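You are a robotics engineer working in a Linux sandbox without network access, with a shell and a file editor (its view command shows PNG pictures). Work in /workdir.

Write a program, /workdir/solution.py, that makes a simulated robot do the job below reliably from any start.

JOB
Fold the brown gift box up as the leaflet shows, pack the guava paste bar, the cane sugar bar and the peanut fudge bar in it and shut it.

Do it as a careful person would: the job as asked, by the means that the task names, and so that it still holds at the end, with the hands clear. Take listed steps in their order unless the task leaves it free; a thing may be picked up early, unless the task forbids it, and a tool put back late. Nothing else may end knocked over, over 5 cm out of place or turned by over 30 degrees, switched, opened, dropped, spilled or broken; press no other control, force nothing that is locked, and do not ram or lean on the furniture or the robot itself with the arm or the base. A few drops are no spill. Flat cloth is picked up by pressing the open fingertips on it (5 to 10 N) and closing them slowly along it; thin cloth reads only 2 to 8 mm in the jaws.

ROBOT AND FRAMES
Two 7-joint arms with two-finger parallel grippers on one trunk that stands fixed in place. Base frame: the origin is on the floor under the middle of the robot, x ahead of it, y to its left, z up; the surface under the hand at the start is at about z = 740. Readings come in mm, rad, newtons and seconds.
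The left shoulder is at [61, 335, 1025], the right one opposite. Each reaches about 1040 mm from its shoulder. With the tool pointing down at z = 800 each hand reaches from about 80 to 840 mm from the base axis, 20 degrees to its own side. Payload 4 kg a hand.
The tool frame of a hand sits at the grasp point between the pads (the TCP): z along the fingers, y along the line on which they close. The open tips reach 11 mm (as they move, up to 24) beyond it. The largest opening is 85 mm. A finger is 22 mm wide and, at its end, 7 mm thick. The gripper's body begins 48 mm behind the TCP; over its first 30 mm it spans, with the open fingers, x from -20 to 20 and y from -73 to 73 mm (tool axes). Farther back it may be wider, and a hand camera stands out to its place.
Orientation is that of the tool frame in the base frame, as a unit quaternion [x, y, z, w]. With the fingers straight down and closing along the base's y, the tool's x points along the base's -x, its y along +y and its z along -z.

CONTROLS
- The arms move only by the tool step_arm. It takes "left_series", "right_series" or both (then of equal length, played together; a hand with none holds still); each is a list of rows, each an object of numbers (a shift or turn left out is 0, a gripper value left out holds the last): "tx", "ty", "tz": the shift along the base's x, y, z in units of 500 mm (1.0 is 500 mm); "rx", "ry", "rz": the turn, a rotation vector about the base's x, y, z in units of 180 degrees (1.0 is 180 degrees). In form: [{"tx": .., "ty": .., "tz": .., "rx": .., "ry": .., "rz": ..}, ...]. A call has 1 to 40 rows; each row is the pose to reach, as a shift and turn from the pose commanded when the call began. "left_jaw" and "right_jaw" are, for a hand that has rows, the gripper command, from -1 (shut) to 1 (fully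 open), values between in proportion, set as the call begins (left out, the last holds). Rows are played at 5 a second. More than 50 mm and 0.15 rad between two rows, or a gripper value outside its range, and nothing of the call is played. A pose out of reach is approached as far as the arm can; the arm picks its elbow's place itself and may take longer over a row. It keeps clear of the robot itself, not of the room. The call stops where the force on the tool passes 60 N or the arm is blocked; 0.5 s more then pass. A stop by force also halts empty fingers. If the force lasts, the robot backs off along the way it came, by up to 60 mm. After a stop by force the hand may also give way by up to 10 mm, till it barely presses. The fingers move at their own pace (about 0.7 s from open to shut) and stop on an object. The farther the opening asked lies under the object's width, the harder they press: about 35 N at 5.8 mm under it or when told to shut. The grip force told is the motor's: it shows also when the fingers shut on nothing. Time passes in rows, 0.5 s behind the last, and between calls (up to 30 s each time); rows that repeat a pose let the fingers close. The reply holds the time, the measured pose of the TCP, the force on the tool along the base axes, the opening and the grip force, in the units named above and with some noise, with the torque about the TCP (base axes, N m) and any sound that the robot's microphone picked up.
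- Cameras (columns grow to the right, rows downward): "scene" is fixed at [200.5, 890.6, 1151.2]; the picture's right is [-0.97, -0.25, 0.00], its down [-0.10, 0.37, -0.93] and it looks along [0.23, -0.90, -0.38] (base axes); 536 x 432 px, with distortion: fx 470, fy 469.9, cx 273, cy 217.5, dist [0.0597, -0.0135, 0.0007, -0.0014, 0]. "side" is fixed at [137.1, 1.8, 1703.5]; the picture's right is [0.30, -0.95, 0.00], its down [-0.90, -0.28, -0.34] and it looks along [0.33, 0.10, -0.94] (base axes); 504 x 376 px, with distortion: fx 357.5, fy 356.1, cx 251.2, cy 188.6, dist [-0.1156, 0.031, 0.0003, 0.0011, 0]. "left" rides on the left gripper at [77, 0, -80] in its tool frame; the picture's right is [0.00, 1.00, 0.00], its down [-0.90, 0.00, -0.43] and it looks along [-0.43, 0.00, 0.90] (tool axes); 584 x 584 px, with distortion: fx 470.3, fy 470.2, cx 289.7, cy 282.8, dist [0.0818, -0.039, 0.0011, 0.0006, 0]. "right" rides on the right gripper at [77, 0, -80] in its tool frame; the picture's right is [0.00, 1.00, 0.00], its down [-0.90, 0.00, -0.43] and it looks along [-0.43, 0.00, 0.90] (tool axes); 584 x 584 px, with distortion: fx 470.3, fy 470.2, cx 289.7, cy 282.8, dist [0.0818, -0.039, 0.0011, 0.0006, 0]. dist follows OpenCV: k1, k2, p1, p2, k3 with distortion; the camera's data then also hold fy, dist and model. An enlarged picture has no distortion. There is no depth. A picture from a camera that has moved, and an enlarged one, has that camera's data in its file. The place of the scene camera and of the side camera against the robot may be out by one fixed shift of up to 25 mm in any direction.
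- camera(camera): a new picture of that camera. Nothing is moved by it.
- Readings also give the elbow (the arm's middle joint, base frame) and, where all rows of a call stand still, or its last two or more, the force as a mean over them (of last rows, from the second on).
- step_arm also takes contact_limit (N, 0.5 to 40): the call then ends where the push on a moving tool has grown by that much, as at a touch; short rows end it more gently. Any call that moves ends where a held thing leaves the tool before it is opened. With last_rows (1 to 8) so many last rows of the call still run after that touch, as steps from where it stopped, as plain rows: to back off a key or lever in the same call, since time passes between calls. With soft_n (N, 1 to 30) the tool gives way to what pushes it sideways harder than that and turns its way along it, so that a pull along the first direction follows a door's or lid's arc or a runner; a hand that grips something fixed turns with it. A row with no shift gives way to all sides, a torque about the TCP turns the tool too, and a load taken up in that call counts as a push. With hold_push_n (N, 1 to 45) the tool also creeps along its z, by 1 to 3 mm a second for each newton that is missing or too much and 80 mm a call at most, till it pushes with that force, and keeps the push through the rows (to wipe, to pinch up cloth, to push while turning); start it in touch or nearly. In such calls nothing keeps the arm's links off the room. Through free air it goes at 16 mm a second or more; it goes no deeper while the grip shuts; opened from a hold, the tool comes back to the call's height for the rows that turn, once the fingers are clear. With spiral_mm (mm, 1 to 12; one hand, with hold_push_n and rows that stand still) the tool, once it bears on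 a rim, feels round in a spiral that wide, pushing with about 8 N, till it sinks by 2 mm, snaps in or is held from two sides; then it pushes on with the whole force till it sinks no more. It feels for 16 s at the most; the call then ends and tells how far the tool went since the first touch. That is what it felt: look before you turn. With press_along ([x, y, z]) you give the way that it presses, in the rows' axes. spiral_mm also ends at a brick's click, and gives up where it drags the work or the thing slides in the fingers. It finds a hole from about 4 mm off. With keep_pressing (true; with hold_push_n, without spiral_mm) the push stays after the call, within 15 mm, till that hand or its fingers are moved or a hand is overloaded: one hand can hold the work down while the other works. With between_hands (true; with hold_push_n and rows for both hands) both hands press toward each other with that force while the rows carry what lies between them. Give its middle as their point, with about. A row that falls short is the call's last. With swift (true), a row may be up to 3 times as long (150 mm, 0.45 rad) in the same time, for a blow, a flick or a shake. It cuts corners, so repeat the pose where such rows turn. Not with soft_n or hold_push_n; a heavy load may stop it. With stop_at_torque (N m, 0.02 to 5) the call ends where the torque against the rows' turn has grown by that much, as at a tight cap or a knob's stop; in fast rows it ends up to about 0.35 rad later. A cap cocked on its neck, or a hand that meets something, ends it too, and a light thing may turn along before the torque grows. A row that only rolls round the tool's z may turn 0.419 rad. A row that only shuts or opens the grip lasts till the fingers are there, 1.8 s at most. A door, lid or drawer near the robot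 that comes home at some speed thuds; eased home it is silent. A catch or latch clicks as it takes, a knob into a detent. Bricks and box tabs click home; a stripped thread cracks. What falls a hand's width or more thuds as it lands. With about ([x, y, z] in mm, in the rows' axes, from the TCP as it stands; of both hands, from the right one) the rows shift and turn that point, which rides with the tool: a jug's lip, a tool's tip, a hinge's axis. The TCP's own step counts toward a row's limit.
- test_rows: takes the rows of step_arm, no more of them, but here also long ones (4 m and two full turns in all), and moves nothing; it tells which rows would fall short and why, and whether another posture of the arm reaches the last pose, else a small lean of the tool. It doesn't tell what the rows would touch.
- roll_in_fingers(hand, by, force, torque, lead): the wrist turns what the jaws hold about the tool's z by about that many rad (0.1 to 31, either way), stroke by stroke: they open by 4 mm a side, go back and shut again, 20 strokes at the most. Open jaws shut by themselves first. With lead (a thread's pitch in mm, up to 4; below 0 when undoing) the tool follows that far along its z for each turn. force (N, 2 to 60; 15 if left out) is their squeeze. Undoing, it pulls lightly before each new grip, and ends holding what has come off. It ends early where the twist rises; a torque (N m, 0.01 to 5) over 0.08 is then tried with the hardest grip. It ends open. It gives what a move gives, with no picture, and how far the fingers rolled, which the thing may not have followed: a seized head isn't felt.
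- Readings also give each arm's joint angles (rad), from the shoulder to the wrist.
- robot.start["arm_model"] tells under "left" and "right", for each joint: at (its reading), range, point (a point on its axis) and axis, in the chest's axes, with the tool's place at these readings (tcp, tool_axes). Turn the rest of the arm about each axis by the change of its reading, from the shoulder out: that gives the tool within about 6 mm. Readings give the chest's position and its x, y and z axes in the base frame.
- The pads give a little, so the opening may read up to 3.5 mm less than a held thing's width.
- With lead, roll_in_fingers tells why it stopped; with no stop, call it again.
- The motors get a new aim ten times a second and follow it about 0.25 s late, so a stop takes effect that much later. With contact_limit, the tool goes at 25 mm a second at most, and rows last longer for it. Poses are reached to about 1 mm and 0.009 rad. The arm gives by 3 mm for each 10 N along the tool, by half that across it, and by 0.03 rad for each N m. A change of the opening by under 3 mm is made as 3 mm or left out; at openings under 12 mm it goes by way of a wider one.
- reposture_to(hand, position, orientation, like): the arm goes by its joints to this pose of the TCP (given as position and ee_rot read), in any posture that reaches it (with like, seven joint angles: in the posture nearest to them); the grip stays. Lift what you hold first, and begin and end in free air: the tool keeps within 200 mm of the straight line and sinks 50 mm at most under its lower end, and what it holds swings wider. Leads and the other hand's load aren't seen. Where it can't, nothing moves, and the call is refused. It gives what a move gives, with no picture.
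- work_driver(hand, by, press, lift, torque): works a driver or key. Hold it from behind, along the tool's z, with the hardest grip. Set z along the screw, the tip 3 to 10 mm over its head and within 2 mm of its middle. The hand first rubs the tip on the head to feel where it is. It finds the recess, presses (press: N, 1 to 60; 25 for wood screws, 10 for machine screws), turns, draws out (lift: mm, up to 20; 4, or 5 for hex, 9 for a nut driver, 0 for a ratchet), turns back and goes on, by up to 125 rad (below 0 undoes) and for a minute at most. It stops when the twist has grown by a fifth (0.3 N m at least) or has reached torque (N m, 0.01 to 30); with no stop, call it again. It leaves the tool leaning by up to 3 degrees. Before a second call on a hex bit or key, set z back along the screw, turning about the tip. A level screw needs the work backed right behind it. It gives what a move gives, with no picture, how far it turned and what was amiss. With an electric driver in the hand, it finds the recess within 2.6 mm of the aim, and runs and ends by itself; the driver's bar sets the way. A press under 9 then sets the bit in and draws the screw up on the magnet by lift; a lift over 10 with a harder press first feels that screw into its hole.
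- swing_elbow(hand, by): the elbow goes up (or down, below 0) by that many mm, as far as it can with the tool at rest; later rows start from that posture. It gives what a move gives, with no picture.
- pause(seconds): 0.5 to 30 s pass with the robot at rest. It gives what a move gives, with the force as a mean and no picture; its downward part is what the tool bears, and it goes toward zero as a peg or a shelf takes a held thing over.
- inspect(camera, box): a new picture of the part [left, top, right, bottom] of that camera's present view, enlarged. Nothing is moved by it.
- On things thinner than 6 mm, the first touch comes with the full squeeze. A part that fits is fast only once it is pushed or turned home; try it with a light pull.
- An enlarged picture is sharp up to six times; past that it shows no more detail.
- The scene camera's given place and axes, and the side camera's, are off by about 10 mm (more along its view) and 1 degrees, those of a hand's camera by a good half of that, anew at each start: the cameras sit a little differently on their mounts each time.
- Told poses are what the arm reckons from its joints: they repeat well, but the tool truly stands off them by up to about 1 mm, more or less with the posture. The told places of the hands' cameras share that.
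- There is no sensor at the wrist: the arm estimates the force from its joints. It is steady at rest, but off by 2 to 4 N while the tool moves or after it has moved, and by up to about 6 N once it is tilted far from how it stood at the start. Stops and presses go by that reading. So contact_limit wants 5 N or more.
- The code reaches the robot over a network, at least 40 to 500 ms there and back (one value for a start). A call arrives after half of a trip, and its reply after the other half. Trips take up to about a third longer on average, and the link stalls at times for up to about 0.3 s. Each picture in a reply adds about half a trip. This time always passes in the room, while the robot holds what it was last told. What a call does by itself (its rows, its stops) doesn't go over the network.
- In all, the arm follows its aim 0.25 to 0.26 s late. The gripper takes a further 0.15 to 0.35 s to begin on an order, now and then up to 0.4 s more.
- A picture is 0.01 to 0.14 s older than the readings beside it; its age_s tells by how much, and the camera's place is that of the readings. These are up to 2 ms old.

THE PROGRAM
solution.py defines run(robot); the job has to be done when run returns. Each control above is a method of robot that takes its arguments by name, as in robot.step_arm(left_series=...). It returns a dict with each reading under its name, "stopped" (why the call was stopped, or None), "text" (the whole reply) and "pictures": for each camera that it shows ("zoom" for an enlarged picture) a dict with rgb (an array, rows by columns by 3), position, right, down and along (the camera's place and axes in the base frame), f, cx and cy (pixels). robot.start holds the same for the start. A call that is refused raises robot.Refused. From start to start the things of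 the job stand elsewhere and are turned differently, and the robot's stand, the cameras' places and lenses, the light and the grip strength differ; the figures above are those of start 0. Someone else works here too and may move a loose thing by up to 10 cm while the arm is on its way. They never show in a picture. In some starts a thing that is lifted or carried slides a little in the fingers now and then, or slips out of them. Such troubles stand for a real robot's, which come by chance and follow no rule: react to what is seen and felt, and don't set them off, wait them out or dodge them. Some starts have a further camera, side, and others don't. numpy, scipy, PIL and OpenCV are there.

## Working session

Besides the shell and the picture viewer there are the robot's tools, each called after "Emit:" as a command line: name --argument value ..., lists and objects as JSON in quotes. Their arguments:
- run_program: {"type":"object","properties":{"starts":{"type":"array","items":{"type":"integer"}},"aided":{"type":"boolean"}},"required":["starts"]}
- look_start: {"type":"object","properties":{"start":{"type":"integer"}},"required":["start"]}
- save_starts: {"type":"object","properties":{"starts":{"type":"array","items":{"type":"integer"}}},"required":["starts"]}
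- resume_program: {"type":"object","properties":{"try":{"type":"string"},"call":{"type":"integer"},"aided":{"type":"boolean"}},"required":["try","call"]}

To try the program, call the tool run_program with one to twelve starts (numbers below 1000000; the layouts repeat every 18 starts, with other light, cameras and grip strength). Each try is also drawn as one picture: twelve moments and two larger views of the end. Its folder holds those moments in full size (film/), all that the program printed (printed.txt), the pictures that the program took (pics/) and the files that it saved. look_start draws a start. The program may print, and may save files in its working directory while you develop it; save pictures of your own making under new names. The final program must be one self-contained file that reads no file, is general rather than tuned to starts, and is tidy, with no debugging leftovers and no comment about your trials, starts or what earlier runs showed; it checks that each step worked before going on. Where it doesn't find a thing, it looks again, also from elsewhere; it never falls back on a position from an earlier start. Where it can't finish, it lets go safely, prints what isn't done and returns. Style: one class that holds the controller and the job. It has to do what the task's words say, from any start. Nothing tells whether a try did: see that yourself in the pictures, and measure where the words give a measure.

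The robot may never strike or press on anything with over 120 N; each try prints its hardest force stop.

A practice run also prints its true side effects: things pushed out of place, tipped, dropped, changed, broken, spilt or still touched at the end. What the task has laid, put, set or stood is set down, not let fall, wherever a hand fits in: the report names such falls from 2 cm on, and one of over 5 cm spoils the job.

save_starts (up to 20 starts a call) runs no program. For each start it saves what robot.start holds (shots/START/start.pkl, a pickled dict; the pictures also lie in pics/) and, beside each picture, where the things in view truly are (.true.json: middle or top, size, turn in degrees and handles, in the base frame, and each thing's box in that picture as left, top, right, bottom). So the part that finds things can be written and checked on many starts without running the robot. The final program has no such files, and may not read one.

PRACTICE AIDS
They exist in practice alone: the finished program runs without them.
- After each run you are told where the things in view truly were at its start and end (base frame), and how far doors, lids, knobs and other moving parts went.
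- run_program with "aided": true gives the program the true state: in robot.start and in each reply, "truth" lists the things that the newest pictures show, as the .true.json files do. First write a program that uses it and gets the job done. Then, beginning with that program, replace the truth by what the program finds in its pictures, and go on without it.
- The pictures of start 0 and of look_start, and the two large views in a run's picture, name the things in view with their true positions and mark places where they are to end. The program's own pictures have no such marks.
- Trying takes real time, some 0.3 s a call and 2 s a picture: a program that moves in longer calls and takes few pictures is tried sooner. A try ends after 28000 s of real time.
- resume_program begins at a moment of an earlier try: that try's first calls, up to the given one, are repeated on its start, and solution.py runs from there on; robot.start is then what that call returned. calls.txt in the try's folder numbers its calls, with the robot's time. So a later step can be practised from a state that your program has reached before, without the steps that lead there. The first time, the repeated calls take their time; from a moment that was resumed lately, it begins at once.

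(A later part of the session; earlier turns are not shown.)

```bash
cd /workdir; wc -l w/*.py
```

```text
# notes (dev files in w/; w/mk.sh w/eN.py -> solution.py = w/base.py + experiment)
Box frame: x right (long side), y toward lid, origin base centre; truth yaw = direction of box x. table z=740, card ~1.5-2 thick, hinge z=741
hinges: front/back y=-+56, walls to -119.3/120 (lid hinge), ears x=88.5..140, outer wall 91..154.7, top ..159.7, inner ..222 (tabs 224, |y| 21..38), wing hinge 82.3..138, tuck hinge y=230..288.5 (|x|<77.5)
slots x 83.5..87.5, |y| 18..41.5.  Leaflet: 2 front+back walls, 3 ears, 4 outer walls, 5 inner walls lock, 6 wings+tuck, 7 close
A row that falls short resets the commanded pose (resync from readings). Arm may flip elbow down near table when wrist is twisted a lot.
Wrist range: BOTH hands yaw +35..-315 (about +Z from start orientation; left near centre only to about +5). Beyond that the elbow flips down (bad).
  105 w/base.py
  505 w/core.py
   45 w/dev.py
   21 w/e1.py
   31 w/e10.py
   23 w/e2.py
   20 w/e3.py
   15 w/e4.py
   16 w/e5.py
   23 w/e6.py
   19 w/e7.py
   24 w/e8.py
   30 w/e9.py
   14 w/f1.py
    9 w/f2.py
   13 w/f3.py
    9 w/f4.py
   11 w/f5.py
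    7 w/f6.py
   26 w/kin.py
   18 w/log.py
   16 w/mont.py
   17 w/t.py
   10 w/t2.py
   25 w/vis.py
 1052 total
```

```bash
cd /workdir; cat w/core.py
```

```text
import cv2
import numpy as np
from scipy.spatial.transform import Rotation

HANDS = ("left", "right")
SIDE = {"left": 1, "right": -1}
ELBOW_UP = [0.0, 0.3, -0.2, 1.6, 0.0, 1.3, -1.4]
UP = np.array([0.0, 0.0, 1.0])
TABLE_Z = 740.0
CORNER = (-11.0, 0.0, 24.0)     # edge of the shut fingertips on the side away from the camera
BAR_GRIP = (-6.0, 0.0, 22.3)    # where the middle of a held bar lies, level with the fingertips
FRONT, BACK = (0, -1), (0, 1)


class Trouble(Exception):
    """A step did not work."""


def vec(*values):
    return np.array(values, float)


def unit(v):
    v = np.asarray(v, float)
    return v / np.linalg.norm(v)


def flat(v):
    return vec(v[0], v[1], 0.0)


def sin(degrees):
    return np.sin(np.radians(degrees))


def cos(degrees):
    return np.cos(np.radians(degrees))


def turn(axis, degrees):
    return Rotation.from_rotvec(unit(axis) * np.radians(degrees)).as_matrix()


def pointing_down(yaw):
    return turn(UP, yaw) @ np.diag([-1.0, 1.0, -1.0])


def split(rot, hand):
    """An orientation as lean (a rotation vector) and yaw, the yaw within the range of that hand's wrist."""
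    axis = np.cross(-UP, rot[:, 2])
    size = np.linalg.norm(axis)
    lean = axis / size * np.arctan2(size, -rot[2, 2]) if size > 1e-9 else np.zeros(3)
    upright = Rotation.from_rotvec(-lean).as_matrix() @ rot
    yaw = np.degrees(np.arctan2(upright[1, 0], upright[0, 0])) + 180
    return np.r_[lean, np.radians(SIDE[hand] * ((SIDE[hand] * yaw + 45) % 360 - 45))]


def join(parts):
    return Rotation.from_rotvec(parts[:3]).as_matrix() @ pointing_down(np.degrees(parts[3]))


def fingertips(opening):
    """The point midway between the fingertips, in the tool frame."""
    return vec(0, 0, np.sqrt(57.15 ** 2 - (opening / 2 - 6) ** 2) - 33)


class GiftBoxPacker:
    def __init__(self, robot):
        self.robot = robot
        self.state = robot.start
        self.aim = {hand: self.pose(hand) for hand in HANDS}
        self.box = vec(0, 0, 0)

    # ---------------------------------------------------------------- moving

    def call(self, control, **arguments):
        reply = getattr(self.robot, control)(**arguments)
        if "left_position" in reply:
            self.state = reply
        return reply

    def pose(self, hand):
        return vec(*self.state[hand + "_position"]), Rotation.from_quat(self.state[hand + "_ee_rot"]).as_matrix()

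    def force(self, hand):
        return vec(*self.state[hand + "_wrist_force"])

    def opening(self, hand):
        return self.state[hand + "_opening"]

    def settle(self, *hands):
        """Take the measured pose as the commanded one, which holds while the hand bears no load."""
        for hand in hands:
            self.aim[hand] = self.pose(hand)

    def wait(self, seconds):
        self.call("pause", seconds=seconds)

    def move_both(self, ways, jaws=None, step=45, swing=0.14, rest=0, **options):
        """Lead each hand through its list of poses, the hands keeping pace with each other."""
        last = dict(self.aim)
        rows = {hand: [] for hand in ways}
        for i in range(max(map(len, ways.values()))):
            goal = {hand: way[min(i, len(way) - 1)] for hand, way in ways.items()}
            shift = {hand: goal[hand][0] - last[hand][0] for hand in ways}
            change = {hand: split(goal[hand][1], hand) - split(last[hand][1], hand) for hand in ways}
            count = int(max(max(np.linalg.norm(shift[h]) / step, (np.linalg.norm(change[h][:3]) + abs(change[h][3])) / swing)
                            for h in ways)) + 1
            for hand in ways:
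                place, rot = last[hand]
                rows[hand] += [(place + shift[hand] * k / count, join(split(rot, hand) + change[hand] * k / count))
                               for k in range(1, count + 1)]
            last = goal
        for hand in ways:
            rows[hand] += [last[hand]] * rest
        for first in range(0, max(map(len, rows.values())), 40):
            arguments = dict(options)
            for hand in ways:
                chunk = rows[hand][first:first + 40]
                arguments[hand + "_series"] = [self.row(self.aim[hand], pose) for pose in chunk]
                self.aim[hand] = chunk[-1]
                if jaws and jaws.get(hand) is not None:
                    arguments[hand + "_jaw"] = float(np.clip(jaws[hand] / 42.5 - 1, -1, 1))
            reply = self.call("step_arm", **arguments)
            short = "out of reach" in reply["text"]
            if short or reply["stopped"]:
                self.settle(*ways)
            if short:
                raise Trouble("a pose is out of reach")
            if reply["stopped"]:
                if "contact_limit" not in options and "left the tool" not in reply["stopped"]:
                    raise Trouble("the arm was stopped: " + reply["stopped"])
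                return True
        return False

    @staticmethod
    def row(base, pose):
        values = np.r_[(pose[0] - base[0]) / 500, Rotation.from_matrix(pose[1] @ base[1].T).as_rotvec() / np.pi]
        return dict(zip(("tx", "ty", "tz", "rx", "ry", "rz"), map(float, values)))

    def move(self, hand, *poses, jaw=None, **options):
        return self.move_both({hand: poses}, {hand: jaw}, **options)

    def shift(self, hand, offset, **options):
        place, rot = self.aim[hand]
        return self.move(hand, (place + offset, rot), **options)

    def grip(self, hand, opening):
        self.shift(hand, 0, jaw=opening)

    def travel(self, hand, pose, over, jaw=None):
        """Up to the height `over` above the table, across, and down to the pose."""
        place, rot = self.aim[hand]
        level = TABLE_Z + over
        if place[2] < level - 5:
            self.move(hand, (vec(*place[:2], level), rot))
        self.move(hand, (vec(*pose[0][:2], max(level, pose[0][2])), pose[1]), pose, jaw=jaw, rest=1)

    def stand_by(self, hand):
        """Out of the way, with the elbow up."""
        place, rot = self.aim[hand]
        if place[2] < TABLE_Z + 280:
            self.move(hand, (vec(*place[:2], TABLE_Z + 300), rot))
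        self.call("reposture_to", hand=hand, position=[430, 380 * SIDE[hand], TABLE_Z + 320], like=ELBOW_UP,
                  orientation=Rotation.from_matrix(pointing_down(270 * SIDE[hand])).as_quat().tolist())
        self.settle(hand)

    def touch_down(self, hand, depth):
        return self.shift(hand, -UP * depth, contact_limit=5, step=2)

    # ---------------------------------------------------------------- the box's frame

    def axes(self):
        return turn(UP, self.box[2])

    def point(self, local):
        return vec(*self.box[:2], TABLE_Z) + self.axes() @ np.asarray(local, float)

    def local(self, hand, tip):
        place, rot = self.pose(hand)
        return self.axes().T @ (place + rot @ tip - self.point((0, 0, 0)))

    def tool(self, local, tip, camera, lean=0, toward=None):
        """The pose with `tip` at a point of the box's frame, the camera on the side `camera`,
        leaning by `lean` degrees toward a direction (the camera's, unless given)."""
        camera = unit(flat(camera))
        toward = camera if toward is None else unit(flat(toward))
        upright = np.column_stack([camera, np.cross(-UP, camera), -UP])
        rot = self.axes() @ turn(np.cross(UP, toward), lean) @ upright
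        return self.point(local) - rot @ tip, rot

    # ---------------------------------------------------------------- holding and dragging

    def hold(self, hand, spot, camera, over, force=20, lean=0, height=0):
        """Press the open fingertips on the card and keep them there."""
        self.travel(hand, self.tool((*spot, height + 12 + 11 * sin(lean)), fingertips(85), camera, lean), over, jaw=85)
        if not self.touch_down(hand, 22):
            raise Trouble("the card was not felt under the fingers")
        self.shift(hand, 0, rest=4, hold_push_n=force, keep_pressing=True, press_along=[0, 0, -1])

    def let_go(self, hand):
        if self.shift(hand, UP * 30):
            self.shift(hand, UP * 20)
        self.settle(hand)

    def drag(self, hand, spot, stations, over):
        """Slide the box through the given places (x, y, heading), pressing across a short crease."""
        camera = (-1, 0)
        self.hold(hand, spot, camera, over, force=10)
        height = self.pose(hand)[0][2] - TABLE_Z
        way = []
        for goal in stations:
            start = self.box
            for part in np.linspace(0, 1, int(abs(goal[2] - start[2]) / 10) + 2)[1:]:
                self.box = start + (goal - start) * part
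                way.append(self.tool((*spot, height), vec(0, 0, 0), camera))
        self.move(hand, *way, step=16, swing=0.09, rest=1, hold_push_n=10, press_along=[0, 0, -1])
        self.let_go(hand)

    def at_front_wall(self, hand, height=32):
        return self.tool((-50 * SIDE[hand], -56, height), fingertips(0), (-SIDE[hand], 0))

    def pinch_front_wall(self, hand):
        self.travel(hand, self.at_front_wall(hand, 90), 330, jaw=36)
        self.move(hand, self.at_front_wall(hand), step=20)
        self.grip(hand, 0)
        self.mark("pinched", hand)

    def release_front_wall(self, hand):
        self.grip(hand, 36)
        self.move(hand, self.at_front_wall(hand, 100))

    def carry(self, hand, goal):
        """Slide the box to another place (x, y, heading) by its pinched front wall."""
        start, way = self.box, []
        for part in np.linspace(0, 1, 11)[1:]:
            self.box = start + (goal - start) * part
            way.append(self.at_front_wall(hand))
        self.move(hand, *way, step=20, rest=2)

    # ---------------------------------------------------------------- raising flaps

    def behind(self, hinge, out, angle, radius, lean):
        """The pose whose fingertip edge lies on an arc round a crease."""
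        spot = flat(hinge) + radius * (flat(out) * cos(angle) + UP * sin(angle))
        return self.tool(spot, CORNER, out, lean)

    def scoop(self, hand, hinge, out, length, top, over):
        """Push on the edge of a flat flap and lead it up till its crease keeps it off the table."""
        place, rot = self.behind(hinge, out, 0, length + 10, -3)
        self.travel(hand, (place + UP * 8, rot), over, jaw=0)
        if not self.touch_down(hand, 16):
            raise Trouble("the table was not felt")
        level = UP * (self.local(hand, CORNER)[2] - 0.4)

        def arc(angle, radius):
            place, rot = self.behind(hinge, out, angle, radius, min(40, 2.8 * angle - 3, 110 - angle))
            return place + level, rot

        rise = [arc(a, length - 4 - 9 * cos(a) ** 2) for a in (0, 0, 2, 4, 6, 9, 12, 16, *range(20, top + 1, 5))]
        self.move(hand, arc(0, length + 6), *rise, step=6)
        self.mark("scooped", hand)
        self.wait(2)
        loaded = self.force(hand)
        self.move(hand, arc(top - 5, length + 12), arc(50, length + 20), arc(25, length + 24), step=25, rest=1)
        self.mark("backed %.1f" % np.linalg.norm(loaded - self.force(hand)), hand)
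        self.settle(hand)

    def swing_up(self, hand, pivot, out, reach, camera, top, last_lean, pull):
        """Pinch a scooped flap, whose crease lies `reach` from the pivot, and lead that crease round the pivot."""
        def arc(angle, lean, radius=reach, depth=32):
            crease = flat(pivot) + UP + radius * (flat(out) * cos(angle) + UP * sin(angle))
            return self.tool(crease, fingertips(0) + vec(0, 0, depth), camera, lean, out)

        self.move(hand, self.behind(pivot, out, 18, reach + 120, 10), arc(0, 20, reach + 110, 85), arc(0, 46, depth=80), jaw=34)
        self.move(hand, arc(0, 46), step=15)
        self.grip(hand, 0)
        self.mark("pinched", hand)
        way = [arc(top * part, 46 + (last_lean - 46) * part ** 2, reach + pull * min(1, 4 * part)) for part in np.linspace(0, 1, 13)[1:]]
        self.move(hand, *way, step=14)
        self.wait(4)
        self.mark("swung", hand)
        self.move(hand, arc(0.8 * top, last_lean + 8), arc(0.58 * top, last_lean + 20), step=20)
        self.grip(hand, 34)
        self.move(hand, arc(0.58 * top, last_lean + 20, depth=85), step=25)
        self.settle(hand)
        self.mark("freed", hand)

    def overbend(self, hand, hinge, out, start):
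        """Press a wall far past upright, so that it stands upright once it has sprung back."""
        way = [self.behind(hinge, out, a, 50, np.clip(115 - a, 0, 42)) for a in [*range(start, 145, 10), 149]]
        self.move(hand, *way, step=12)
        self.wait(20)
        self.mark("overbent", hand)
        self.move(hand, *way[-2:3:-2], self.behind(hinge, out, 40, 75, 40))
        self.mark("released", hand)

    def raise_front_wall(self):
        self.hold("right", (0, 170), BACK, 80)
        self.scoop("left", (25, -56), FRONT, 63.3, 75, 80)
        self.move("left", self.behind((25, -56), FRONT, 14, 75, 40))
        self.overbend("left", (25, -56), FRONT, 20)
        self.let_go("right")

    def raise_back_wall(self):
        self.stand_by("right")
        self.hold("left", (0, -8), FRONT, 130, force=25, lean=20)
        self.scoop("right", (0, 230), BACK, 58.5, 90, 80)
        self.swing_up("right", (0, 56), BACK, 174, (-1, 0), 108, 10, 4)
        self.let_go("left")
        self.hold("left", (180, 0), (1, 0), 130, lean=13)
        self.move("right", self.tool((-25, 290, 200), CORNER, BACK, 20), self.tool((-25, 230, 19), CORNER, BACK, 42), jaw=0)
        self.move("right", self.tool((-25, 115, 19), CORNER, BACK, 42), step=15)
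        self.mark("behind", "right")
        self.overbend("right", (-25, 56), BACK, 25)
        self.let_go("left")

    def fold_ears(self, side):
        hand = HANDS[side > 0]

        def finger(x, y, z=22, lean=40, swing=0.0):
            toward = vec(side * sin(lean), -swing, 0)
            return self.tool((x * side, y, z), fingertips(0), (side, 0), np.degrees(np.arcsin(np.linalg.norm(toward))), toward)

        def on_ear(wall, angle):
            x = 88.5 + 36 * cos(angle) + 11
            y = 56 - 36 * sin(angle) + 12 * np.clip(3 * cos(angle), -1, 1)
            late = np.clip((angle - 60) / 70, 0, 1)
            if wall > 0:
                return finger(x, y, 17, 40 - 12 * late, (y + 3) / 88 * min(1, 2 * late))
            return finger(x, -y, 17 + 15 * late, 40 - 30 * late)

        self.travel(hand, finger(165, 92), 130, jaw=0)
        for wall, top in ((1, 175), (-1, 156)):
            self.move(hand, finger(165, 92 * wall), on_ear(wall, -22), step=25)
            self.move(hand, *[on_ear(wall, a) for a in np.linspace(-10, top, 18)], step=12)
            self.wait(14)
            self.mark("ear", hand)
            self.move(hand, *[on_ear(wall, a) for a in (140, 120, 100, 80)], finger(165, 20 * wall), step=20)
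            self.mark("released", hand)

    def crease_side(self, side):
        """Roll the box over the edge of its base, so that the table bends the side flap up."""
        hand = HANDS[side > 0]
        place, rot = self.at_front_wall(hand)
        pivot = self.point((91 * side, 0, 0))
        way = [(pivot + UP * min(3, angle) + roll @ (place - pivot), roll @ rot)
               for angle in range(0, 61, 6) for roll in [turn(self.axes()[:, 1], angle * side)]]
        self.move(hand, *way, swing=0.11)
        self.wait(4)
        self.mark("rolled", hand)
        self.move(hand, *way[::-1], swing=0.11, rest=2)
        self.mark("level", hand)

    def straighten_back_wall(self):
        """The back wall has opened a little by now: turn it to the right hand and push it upright."""
        def finger(x, y, z):
            return self.tool((x, y, z), CORNER, BACK, 42)

        home = self.box
        self.carry("left", home - (0, 0, 45))
        self.travel("right", finger(240, 118, 50), 300, jaw=0)
        self.move("right", finger(25, 118, 50))
        self.mark("behind", "right")
        self.move("right", finger(25, 52, 50), step=10, rest=3)
        self.mark("wall", "right")
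        self.move("right", finger(25, 100, 50), finger(260, 100, 130), self.tool((330, 60, 200), CORNER, (1, 0), 10))
        self.mark("wall", "right")
        self.carry("left", home)
        self.mark("carried")

    @staticmethod
    def curled(side, outer, inner, along=48):
        """A point on the outside of the inner wall, for given bends of the outer wall and of the two creases above it."""
        x, z = 91.0, 1.0
        for length, angle in ((63.7, outer), (5, outer + inner / 2), (along, outer + inner), (1, outer + inner - 90)):
            x, z = x + length * cos(angle), z + length * sin(angle)
        return vec(side * x, 0, z)

    def roll_side(self, side):
        hand = HANDS[side > 0]

        def comb(spot, lean, opening, offset):
            return self.tool(spot + vec(0, -8, 0), fingertips(opening) + vec(0, side * offset, 0), FRONT, lean, (side, 0))

        def leading(spot, opening):
            return comb(spot, 50, opening, opening / 2 + 9)

        self.move(hand, comb(vec(280 * side, 0, 130), 20, 0, 0), leading(vec(250 * side, 0, 22), 0), jaw=0)
        self.move(hand, leading(vec(208 * side, 0, 22), 0), *[leading(self.curled(side, outer, 8), 0) for outer in (18, 28, 38, 48)], step=12)
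        self.mark("comb", hand)
        self.move(hand, *[leading(self.curled(side, outer, 8), 62) for outer in (58, 68, 78)], step=12, jaw=62)
        self.move(hand, *[leading(self.curled(side, *bends), 62) for bends in ((86, 15), (90, 30), (90, 45))], step=10)
        self.mark("comb", hand)
        for z, lean, opening, rest in ((42, 42, 62, 1), (38, 31, 58, 1), (34, 20, 52, 1), (32, 6, 40, 35), (20, 0, 32, 1)):
            self.move(hand, comb(vec(92.5 * side, 0, z), lean, opening, -opening / 2), jaw=opening, step=10, swing=0.08, rest=rest)
            self.mark("squeeze", hand)

        def astride(z, opening):
            return self.tool((92.5 * side, 30, z), fingertips(opening) - vec(0, side * opening / 2, 0), FRONT, 28)

        self.move(hand, astride(22, 24), jaw=24, step=10)
        self.move(hand, astride(16, 16), jaw=16, step=10, rest=1)
        self.move(hand, astride(18, 7), jaw=7, step=0.6, rest=2)
        self.mark("squeeze", hand)
        self.touch_down(hand, 14)
        self.shift(hand, -UP * 2, rest=2)
        self.mark("palm", hand)
        self.grip(hand, 26)
        self.move(hand, astride(90, 26))

    # ---------------------------------------------------------------- packing

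    def pick_up(self, hand, bar, opening):
        yaw = SIDE[hand] * (SIDE[hand] * bar[2] % 180)
        rot = pointing_down(yaw)
        place = vec(*bar[:2], TABLE_Z + 7) - rot @ BAR_GRIP
        self.travel(hand, (place, rot), 90, jaw=66)
        self.grip(hand, opening)
        self.shift(hand, UP * 28)
        self.mark("bar %.0f" % self.state[hand + "_gripper_force"], hand)

    def lay_in(self, hand, x):
        """Lay the held bar across the box; near a wall the hand leans away from it."""
        def over(x, z, lean=0):
            return self.tool((x, 2, z), BAR_GRIP, FRONT, lean, (-np.sign(x) or 1, 0))

        beside, lean = -200 * SIDE[hand], abs(x) / 3
        self.move(hand, over(beside, 35), over(beside, 86), over(x / 2, 86), over(x, 60, lean), over(x, 22, lean), step=30)
        self.touch_down(hand, 18)
        self.mark("down", hand)
        self.grip(hand, 46)
        self.move(hand, over(x, 60, lean), over(x / 2, 90), over(beside, 110), step=30)

    # ---------------------------------------------------------------- shutting

    def at_tuck(self, hand, bend=0, above=22, back=0):
        return self.tool((-20 * SIDE[hand], 59 + back, 175), fingertips(0) + vec(0, 0, above), (-SIDE[hand], 0), bend, FRONT)

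    def pinch_tuck(self, hand):
        self.travel(hand, self.at_tuck(hand, above=80), 320, jaw=50)
        self.move(hand, self.at_tuck(hand), step=20)
        self.grip(hand, 0)
        self.mark("pinched", hand)

    def release_tuck(self, hand, bend=0):
        self.grip(hand, 40)
        self.move(hand, self.at_tuck(hand, bend, 80), step=25)

    def fold_wing(self, side):
        hand = HANDS[side > 0]

        def finger(x, y):
            return self.tool((x * side, y, 128), fingertips(0), FRONT, 50, (side, 0))

        def on_wing(angle):
            return finger(87 + 40 * cos(angle), 57 - 40 * sin(angle) + 12 * np.clip(3 * cos(angle), -1, 1))

        self.travel(hand, finger(190, 90), 250, jaw=0)
        self.move(hand, on_wing(-30), step=25)
        self.move(hand, *[on_wing(a) for a in np.linspace(-10, 162, 18)], step=12)
        self.wait(14)
        self.mark("wing", hand)
        self.move(hand, *[on_wing(a) for a in (140, 120, 100, 80)], finger(190, 10), step=20)
        self.mark("released", hand)

    def across_tuck(self, hand, tip, lean, opening, finger):
        """The jaws along the box's depth, with the tip of the front (-1) or rear (1) finger at (y, z)."""
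        return self.tool((0, *tip), fingertips(opening) + vec(0, SIDE[hand] * finger * opening / 2, 0), (-SIDE[hand], 0), lean, FRONT)

    def shut_lid(self, hand):
        def on_tuck(angle):
            tip = 58 - 46 * sin(angle) + 7 * np.clip(1.5 * cos(angle - 25), 0, 1), 176 + 46 * cos(angle)
            return self.across_tuck(hand, tip, -15 * min(1, angle / 80), 60, -1)

        def on_lid(angle, lean):
            tip = 57 - 75 * sin(angle) + cos(angle), 65 + 75 * cos(angle) + sin(angle)
            return self.across_tuck(hand, tip, lean, 38, 1)

        self.move(hand, *[self.at_tuck(hand, bend, back=bend / 10) for bend in range(10, 101, 10)], swing=0.1)
        self.wait(14)
        self.mark("tuck", hand)
        self.move(hand, *[self.at_tuck(hand, bend) for bend in (90, 80, 70)], swing=0.1)
        self.mark("tuck", hand)
        self.release_tuck(hand, 70)
        self.mark("released", hand)
        self.move(hand, self.at_tuck(hand, 30, 90), self.across_tuck(hand, (40, 245), 0, 60, -1), on_tuck(35), jaw=60)
        self.move(hand, *[on_tuck(a) for a in range(50, 81, 10)], step=10)
        self.mark("comb", hand)
        self.move(hand, *[on_tuck(a) for a in range(90, 111, 10)], step=10)
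        self.mark("comb", hand)
        self.move(hand, on_lid(0, -15), jaw=38, step=4, rest=2)
        self.mark("vee", hand)
        for angles in ((8, 16, 24), (32, 40, 48), (56,), (64,)):
            self.move(hand, *[on_lid(a, max(a - 32, -15)) for a in angles], step=10)
            self.mark("lid", hand)
        for a, lean in ((70, 18), (78, 5), (86, 0)):
            self.move(hand, on_lid(a, lean), step=10)
            self.mark("lid", hand)
        self.touch_down(hand, 14)
        self.mark("home", hand)
        self.shift(hand, -UP * 2, rest=10)
        self.mark("home", hand)
        self.let_go(hand)
        self.mark("free", hand)
```

```bash
cd /workdir; cat w/dev.py; cat w/mk2.sh; for f in f1 f3 f4 f5 f6; do echo "#### $f"; cat w/$f.py; done; cat w/vis.py; cat w/log.py; cat w/mont.py
```

```text
import json
class Dev(GiftBoxPacker):
    def __init__(s,robot):
        super().__init__(robot); s.n=0; s.T={}; s.note(robot.start); s.snd=[]
    def note(s,r):
        for t in r.get('truth') or []: s.T[t['name'].replace('brown gift box ','')]=dict(t,at=s.n)
    def call(s,name,**k):
        r=super().call(name,**k); s.n+=1; s.note(r)
        ex=[l for l in r.get('text','').split('\n') if not l.startswith(('left_','right_','chest','time','left joints','right joints'))]
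        s.snd+=[l[:90] for l in r.get('text','').split('\n') if 'sound' in l.lower() or 'click' in l.lower() or 'heard' in l.lower()]
        if 'out of reach' in r.get('text',''): print('REACH',s.n,ex,[r[h+'_joint angles'] for h in HANDS])
        with open('log.jsonl','a') as f: f.write(json.dumps(dict(n=s.n,name=name,k=k,r={a:b for a,b in r.items() if a not in('pictures','text')},extra=ex))+'\n')
        return r
    shown={}
    def ang(s):
        out=[]
        for n,v in sorted(s.T.items()):
            if 'now' in v and abs(v['now']-s.shown.get(n,0))>=1:
                s.shown[n]=v['now']; out.append('%s=%.0f'%(''.join(w[0] for w in n.split()) if n!='lid' else n,v['now'])+('' if v['at']==s.n else '?'))
        return ' '.join(out)
    watch=None
    def mark(s,tag,hand=None):
        t='[%d] %s'%(s.n,tag); b=s.T.get('brown gift box')
        if hand: t+=' %s f%s o%.0f'%(s.local(hand,vec(*CORNER)).round().astype(int).tolist(),(s.axes().T@s.force(hand)).round().astype(int).tolist(),s.opening(hand))
        if b and b['at']==s.n:
            d=s.axes().T@(vec(*b['centre'])-s.point((0,0,1))); t+=' box%+.0f%+.0f%+.0f/%+.0f'%(*d,(b['yaw']-s.box[2]+180)%360-180)+(' t%d'%b['tilt'] if b['tilt'] else '')
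        print(t.replace(', ',','),s.ang(),*s.snd); s.snd=[]
    def peek(s,P,half,c='side'):
        k=s.robot.start['pictures'].get(c) or s.call('camera',camera=c)['pictures'][c]
        d=np.asarray(P,float)-k['position']; z=d@k['along']
        u=k['cx']+k['f']*(d@k['right'])/z; v=k['cy']+k['f']*(d@k['down'])/z; w=k['f']*half/z
        H,W=k['rgb'].shape[:2]
        return s.call('inspect',camera=c,box=[int(q) for q in (max(0,u-w),max(0,v-w),min(W,u+w),min(H,v+w))])
    def see(s,local,half,c='side'): return s.peek(s.point(local),half,c)
    def truebox(s):
        if s.T.get('brown gift box',{}).get('at')!=s.n: s.call('camera',camera='side')
        b=s.T['brown gift box']; s.box=vec(*b['centre'][:2],s.box[2]+(b['yaw']-s.box[2]+180)%360-180)
    def bar(s,name):
        s.call('camera',camera='side'); b=s.T[name]; return vec(*b['centre'][:2],b['yaw'])
    def shove(s,hand,name,to):
        x,y,a=s.bar(name); yaw=SIDE[hand]*((SIDE[hand]*a-90)%180+90)
        s.travel(hand,(vec(x,y,TABLE_Z+26),pointing_down(yaw)),90,jaw=70); s.grip(hand,38); print(name,s.opening(hand),s.state[hand+'_gripper_force'])
        s.move(hand,(vec(x,y,TABLE_Z+55),pointing_down(yaw)),(vec(*to,TABLE_Z+55),pointing_down(90*SIDE[hand])),step=30); s.touch_down(hand,35); s.grip(hand,70); s.let_go(hand)
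#!/bin/bash
cd /workdir; cat w/core.py w/dev.py "$@" > solution.py; python3 -m py_compile solution.py
#### f1
def run(robot):
    s=Dev(robot)
    try:
        for h in HANDS: s.stand_by(h); print(s.state['time'],s.state[h+'_joint angles'])
        s.shove('right','peanut fudge bar',(620,-470)); s.stand_by('right')
        s.shove('left','cane sugar bar',(540,490)); s.stand_by('left')
        s.call('camera',camera='side'); s.truebox(); print(s.box)
        a=s.box[2]
        s.drag('right',(-88,0),[vec(340,80,a),vec(340,80,-180),vec(415,80,-180)],80); s.mark('dragged'); s.truebox(); print(s.box)
        s.see((0,-100,0),50)
        s.raise_front_wall(); s.truebox(); s.see((0,175,60),50)
        s.raise_back_wall(); s.stand_by('left'); s.stand_by('right'); s.call('camera',camera='side'); s.mark('walls'); s.truebox()
        s.drag('right',(157,0),[vec(480,0,-90)],130); s.mark('dragged'); s.truebox()
    except Trouble as e: print('TROUBLE',s.n,e)
#### f3
def run(robot):
    s=Dev(robot)
    try:
        s.box=vec(480,0,-90); s.truebox()
        s.move('left',s.at_front_wall('left',90),s.at_front_wall('left'),step=20); s.grip('left',0); s.carry('left',vec(430,0,-90)); s.truebox(); s.see((140,0,30),70)
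        s.fold_ears(1); s.release_front_wall('left'); s.stand_by('left'); s.pinch_front_wall('right'); s.see((-140,0,30),70)
        s.fold_ears(-1); s.straighten_back_wall(); s.see((140,0,30),70); s.crease_side(1); s.release_front_wall('right'); s.stand_by('right'); s.truebox(); print(s.box)
        s.pinch_front_wall('left'); s.see((-140,0,30),70); s.crease_side(-1); s.truebox(); print(s.box); s.see((130,0,30),30)
        s.roll_side(1); s.release_front_wall('left'); s.stand_by('left'); s.truebox(); s.pinch_front_wall('right')
        s.see((-130,0,30),30); s.roll_side(-1); s.release_front_wall('right')
        for h in HANDS: s.stand_by(h)
        s.see((0,0,30),130); s.mark('free')
    except Trouble as e: print('TROUBLE',s.n,e)
#### f4
def run(robot):
    s=Dev(robot)
    try:
        s.box=vec(430,0,-90); s.truebox(); s.see((110,30,40),45); s.straighten_back_wall(); s.truebox(); s.see((110,30,40),45)
        s.roll_side(1); s.release_front_wall('left'); s.stand_by('left'); s.truebox(); s.pinch_front_wall('right')
        s.see((-110,30,40),45); s.roll_side(-1); s.release_front_wall('right')
        for h in HANDS: s.stand_by(h)
        s.see((0,0,30),130); s.mark('free')
    except Trouble as e: print('TROUBLE',s.n,e)
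#### f5
def run(robot):
    s=Dev(robot)
    try:
        s.box=vec(430,0,-90); s.truebox(); s.pinch_front_wall('right'); s.carry('right',vec(440,-90,-90)); s.release_front_wall('right'); s.stand_by('right'); s.truebox()
        for name,h,x,o in (('guava paste bar','left',47,33),('cane sugar bar','left',-47,38),('peanut fudge bar','right',0,37)):
            s.pick_up(h,s.bar(name),o); s.lay_in(h,x); s.stand_by(h); s.see((0,0,30),110)
            b=s.T[name]; print(name,(s.axes().T@(vec(*b['centre'])-s.point((0,0,0)))).round(),b['yaw'],b['tilt']); s.mark('laid'); s.truebox()
        s.pinch_tuck('left'); s.see((110,50,130),60); s.fold_wing(1); s.release_tuck('left'); s.stand_by('left'); s.stand_by('right')
        s.pinch_tuck('right'); s.see((-110,50,130),60); s.fold_wing(-1); s.stand_by('left'); s.see((0,0,130),110,'scene')
        s.shut_lid('right'); s.stand_by('right'); s.wait(10); s.see((0,0,30),130); s.mark('end')
    except Trouble as e: print('TROUBLE',s.n,e)
#### f6
def run(robot):
    s=Dev(robot)
    try:
        s.box=vec(440,-90,-90); s.truebox(); s.release_tuck('right'); s.move('right',s.at_front_wall('right',270)); s.pinch_front_wall('right'); s.carry('right',vec(450,30,0)); s.release_front_wall('right'); s.truebox(); s.pinch_tuck('right')
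        s.hold('left',(-97,0),(-1,0),260,force=12,lean=22,height=60); s.mark('held','left'); s.see((0,0,130),110,'side')
        s.shut_lid('right'); s.let_go('left'); s.stand_by('right'); s.stand_by('left'); s.wait(10); s.see((0,0,30),130); s.mark('end')
    except Trouble as e: print('TROUBLE',s.n,e)
import numpy as np, cv2, json
def load(f):
    d=json.load(open(f[:-4]+'.json')); d={k:(np.array(v) if isinstance(v,list) else v) for k,v in d.items()}
    d['rgb']=cv2.imread(f)[:,:,::-1].copy(); return d
def project(c,P):
    d=np.asarray(P,float)-c['position']; z=d@c['along']
    x=d@c['right']/z; y=d@c['down']/z
    if 'dist' in c:
        k1,k2,p1,p2,k3=c['dist']; r=x*x+y*y; g=1+r*(k1+r*(k2+r*k3))
        x,y=x*g+2*p1*x*y+p2*(r+2*x*x),y*g+p1*(r+2*y*y)+2*p2*x*y
    return np.stack([c['cx']+c['f']*x,c['cy']+c.get('fy',c['f'])*y],-1)
def rectify(c,o,ex,ey,xr,yr,res):
    X,Y=np.meshgrid(np.arange(xr[0],xr[1],res),np.arange(yr[1],yr[0],-res))
    P=np.asarray(o)+X[...,None]*np.asarray(ex)+Y[...,None]*np.asarray(ey)
    uv=project(c,P).astype(np.float32)
    return cv2.remap(c['rgb'],uv[...,0],uv[...,1],cv2.INTER_CUBIC)
def grid(im,xr,yr,res,step=10):
    im=im.copy(); ov=im.copy()
    for x in range(int(np.ceil(xr[0]/step))*step,int(xr[1]),step):
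        u=int(round((x-xr[0])/res)); cv2.line(ov,(u,0),(u,im.shape[0]),(255,255,255),1)
        if x%(2*step)==0: cv2.putText(im,str(x),(u+2,12),0,0.4,(255,255,0),1)
    for y in range(int(np.ceil(yr[0]/step))*step,int(yr[1]),step):
        v=int(round((yr[1]-y)/res)); cv2.line(ov,(0,v),(im.shape[1],v),(255,255,255),1)
        if y%(2*step)==0: cv2.putText(im,str(y),(2,v-2),0,0.4,(255,255,0),1)
    return cv2.addWeighted(im,0.75,ov,0.25,0)
import json,sys,numpy as np,glob
sys.path.insert(0,'/workdir/w')
from core import *
d0=sorted(glob.glob('/workdir/runs/%s*'%sys.argv[1]))[0]; a,b=int(sys.argv[2]),int(sys.argv[3]); hs=sys.argv[4] if len(sys.argv)>4 else 'lr'
for l in open(d0+'/log.jsonl'):
    d=json.loads(l); r=d['r']
    if not a<=d['n']<=b: continue
    t='%d %s'%(d['n'],d['name'][:4])
    if 'left_position' in r:
        t+=' t%.0f'%r['time']
        for h in HANDS:
            if h[0] in hs:
                s=split(Rotation.from_quat(r[h+'_ee_rot']).as_matrix(),h)
                t+=' %s%s y%.0f l%.0f f%s o%.0f'%(h[0].upper(),np.round(r[h+'_position'],1).tolist(),np.degrees(s[3]),np.degrees(np.linalg.norm(s[:3])),np.round(r[h+'_wrist_force']).astype(int).tolist(),r[h+'_opening'])
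                if 'j' in hs: t+=' j%s'%np.round(r[h+'_joint angles'],2).tolist()
    bx=[x for x in r.get('truth',[]) if x['name']=='brown gift box']
    if bx: t+=' box%s %g'%([int(v) for v in bx[0]['centre']],bx[0]['yaw'])
    print(t.replace(', ',','),*[e[:110] for e in d['extra'] if 'x' in hs])
import sys, cv2, numpy as np
def mont(files, cols, size, out, labels=None):
    ims=[]
    for i,f in enumerate(files):
        im=cv2.imread(f) if isinstance(f,str) else f
        if im is None: im=np.zeros((size[1],size[0],3),np.uint8)
        s=min(size[0]/im.shape[1],size[1]/im.shape[0])
        im=cv2.resize(im,None,fx=s,fy=s,interpolation=cv2.INTER_AREA if s<1 else cv2.INTER_CUBIC)
        c=np.zeros((size[1],size[0],3),np.uint8); c[:im.shape[0],:im.shape[1]]=im[:size[1],:size[0]]
        cv2.putText(c,str(labels[i] if labels else i),(4,16),0,0.55,(0,255,255),2)
        ims.append(c)
    while len(ims)%cols: ims.append(np.zeros_like(ims[0]))
    cv2.imwrite(out,np.vstack([np.hstack(ims[i:i+cols]) for i in range(0,len(ims),cols)]))
if __name__=='__main__':
    fs=sys.argv[5:]
    mont(fs,int(sys.argv[2]),(int(sys.argv[3]),int(sys.argv[4])),sys.argv[1],[f.split('/')[-1][:-4] for f in fs])
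```

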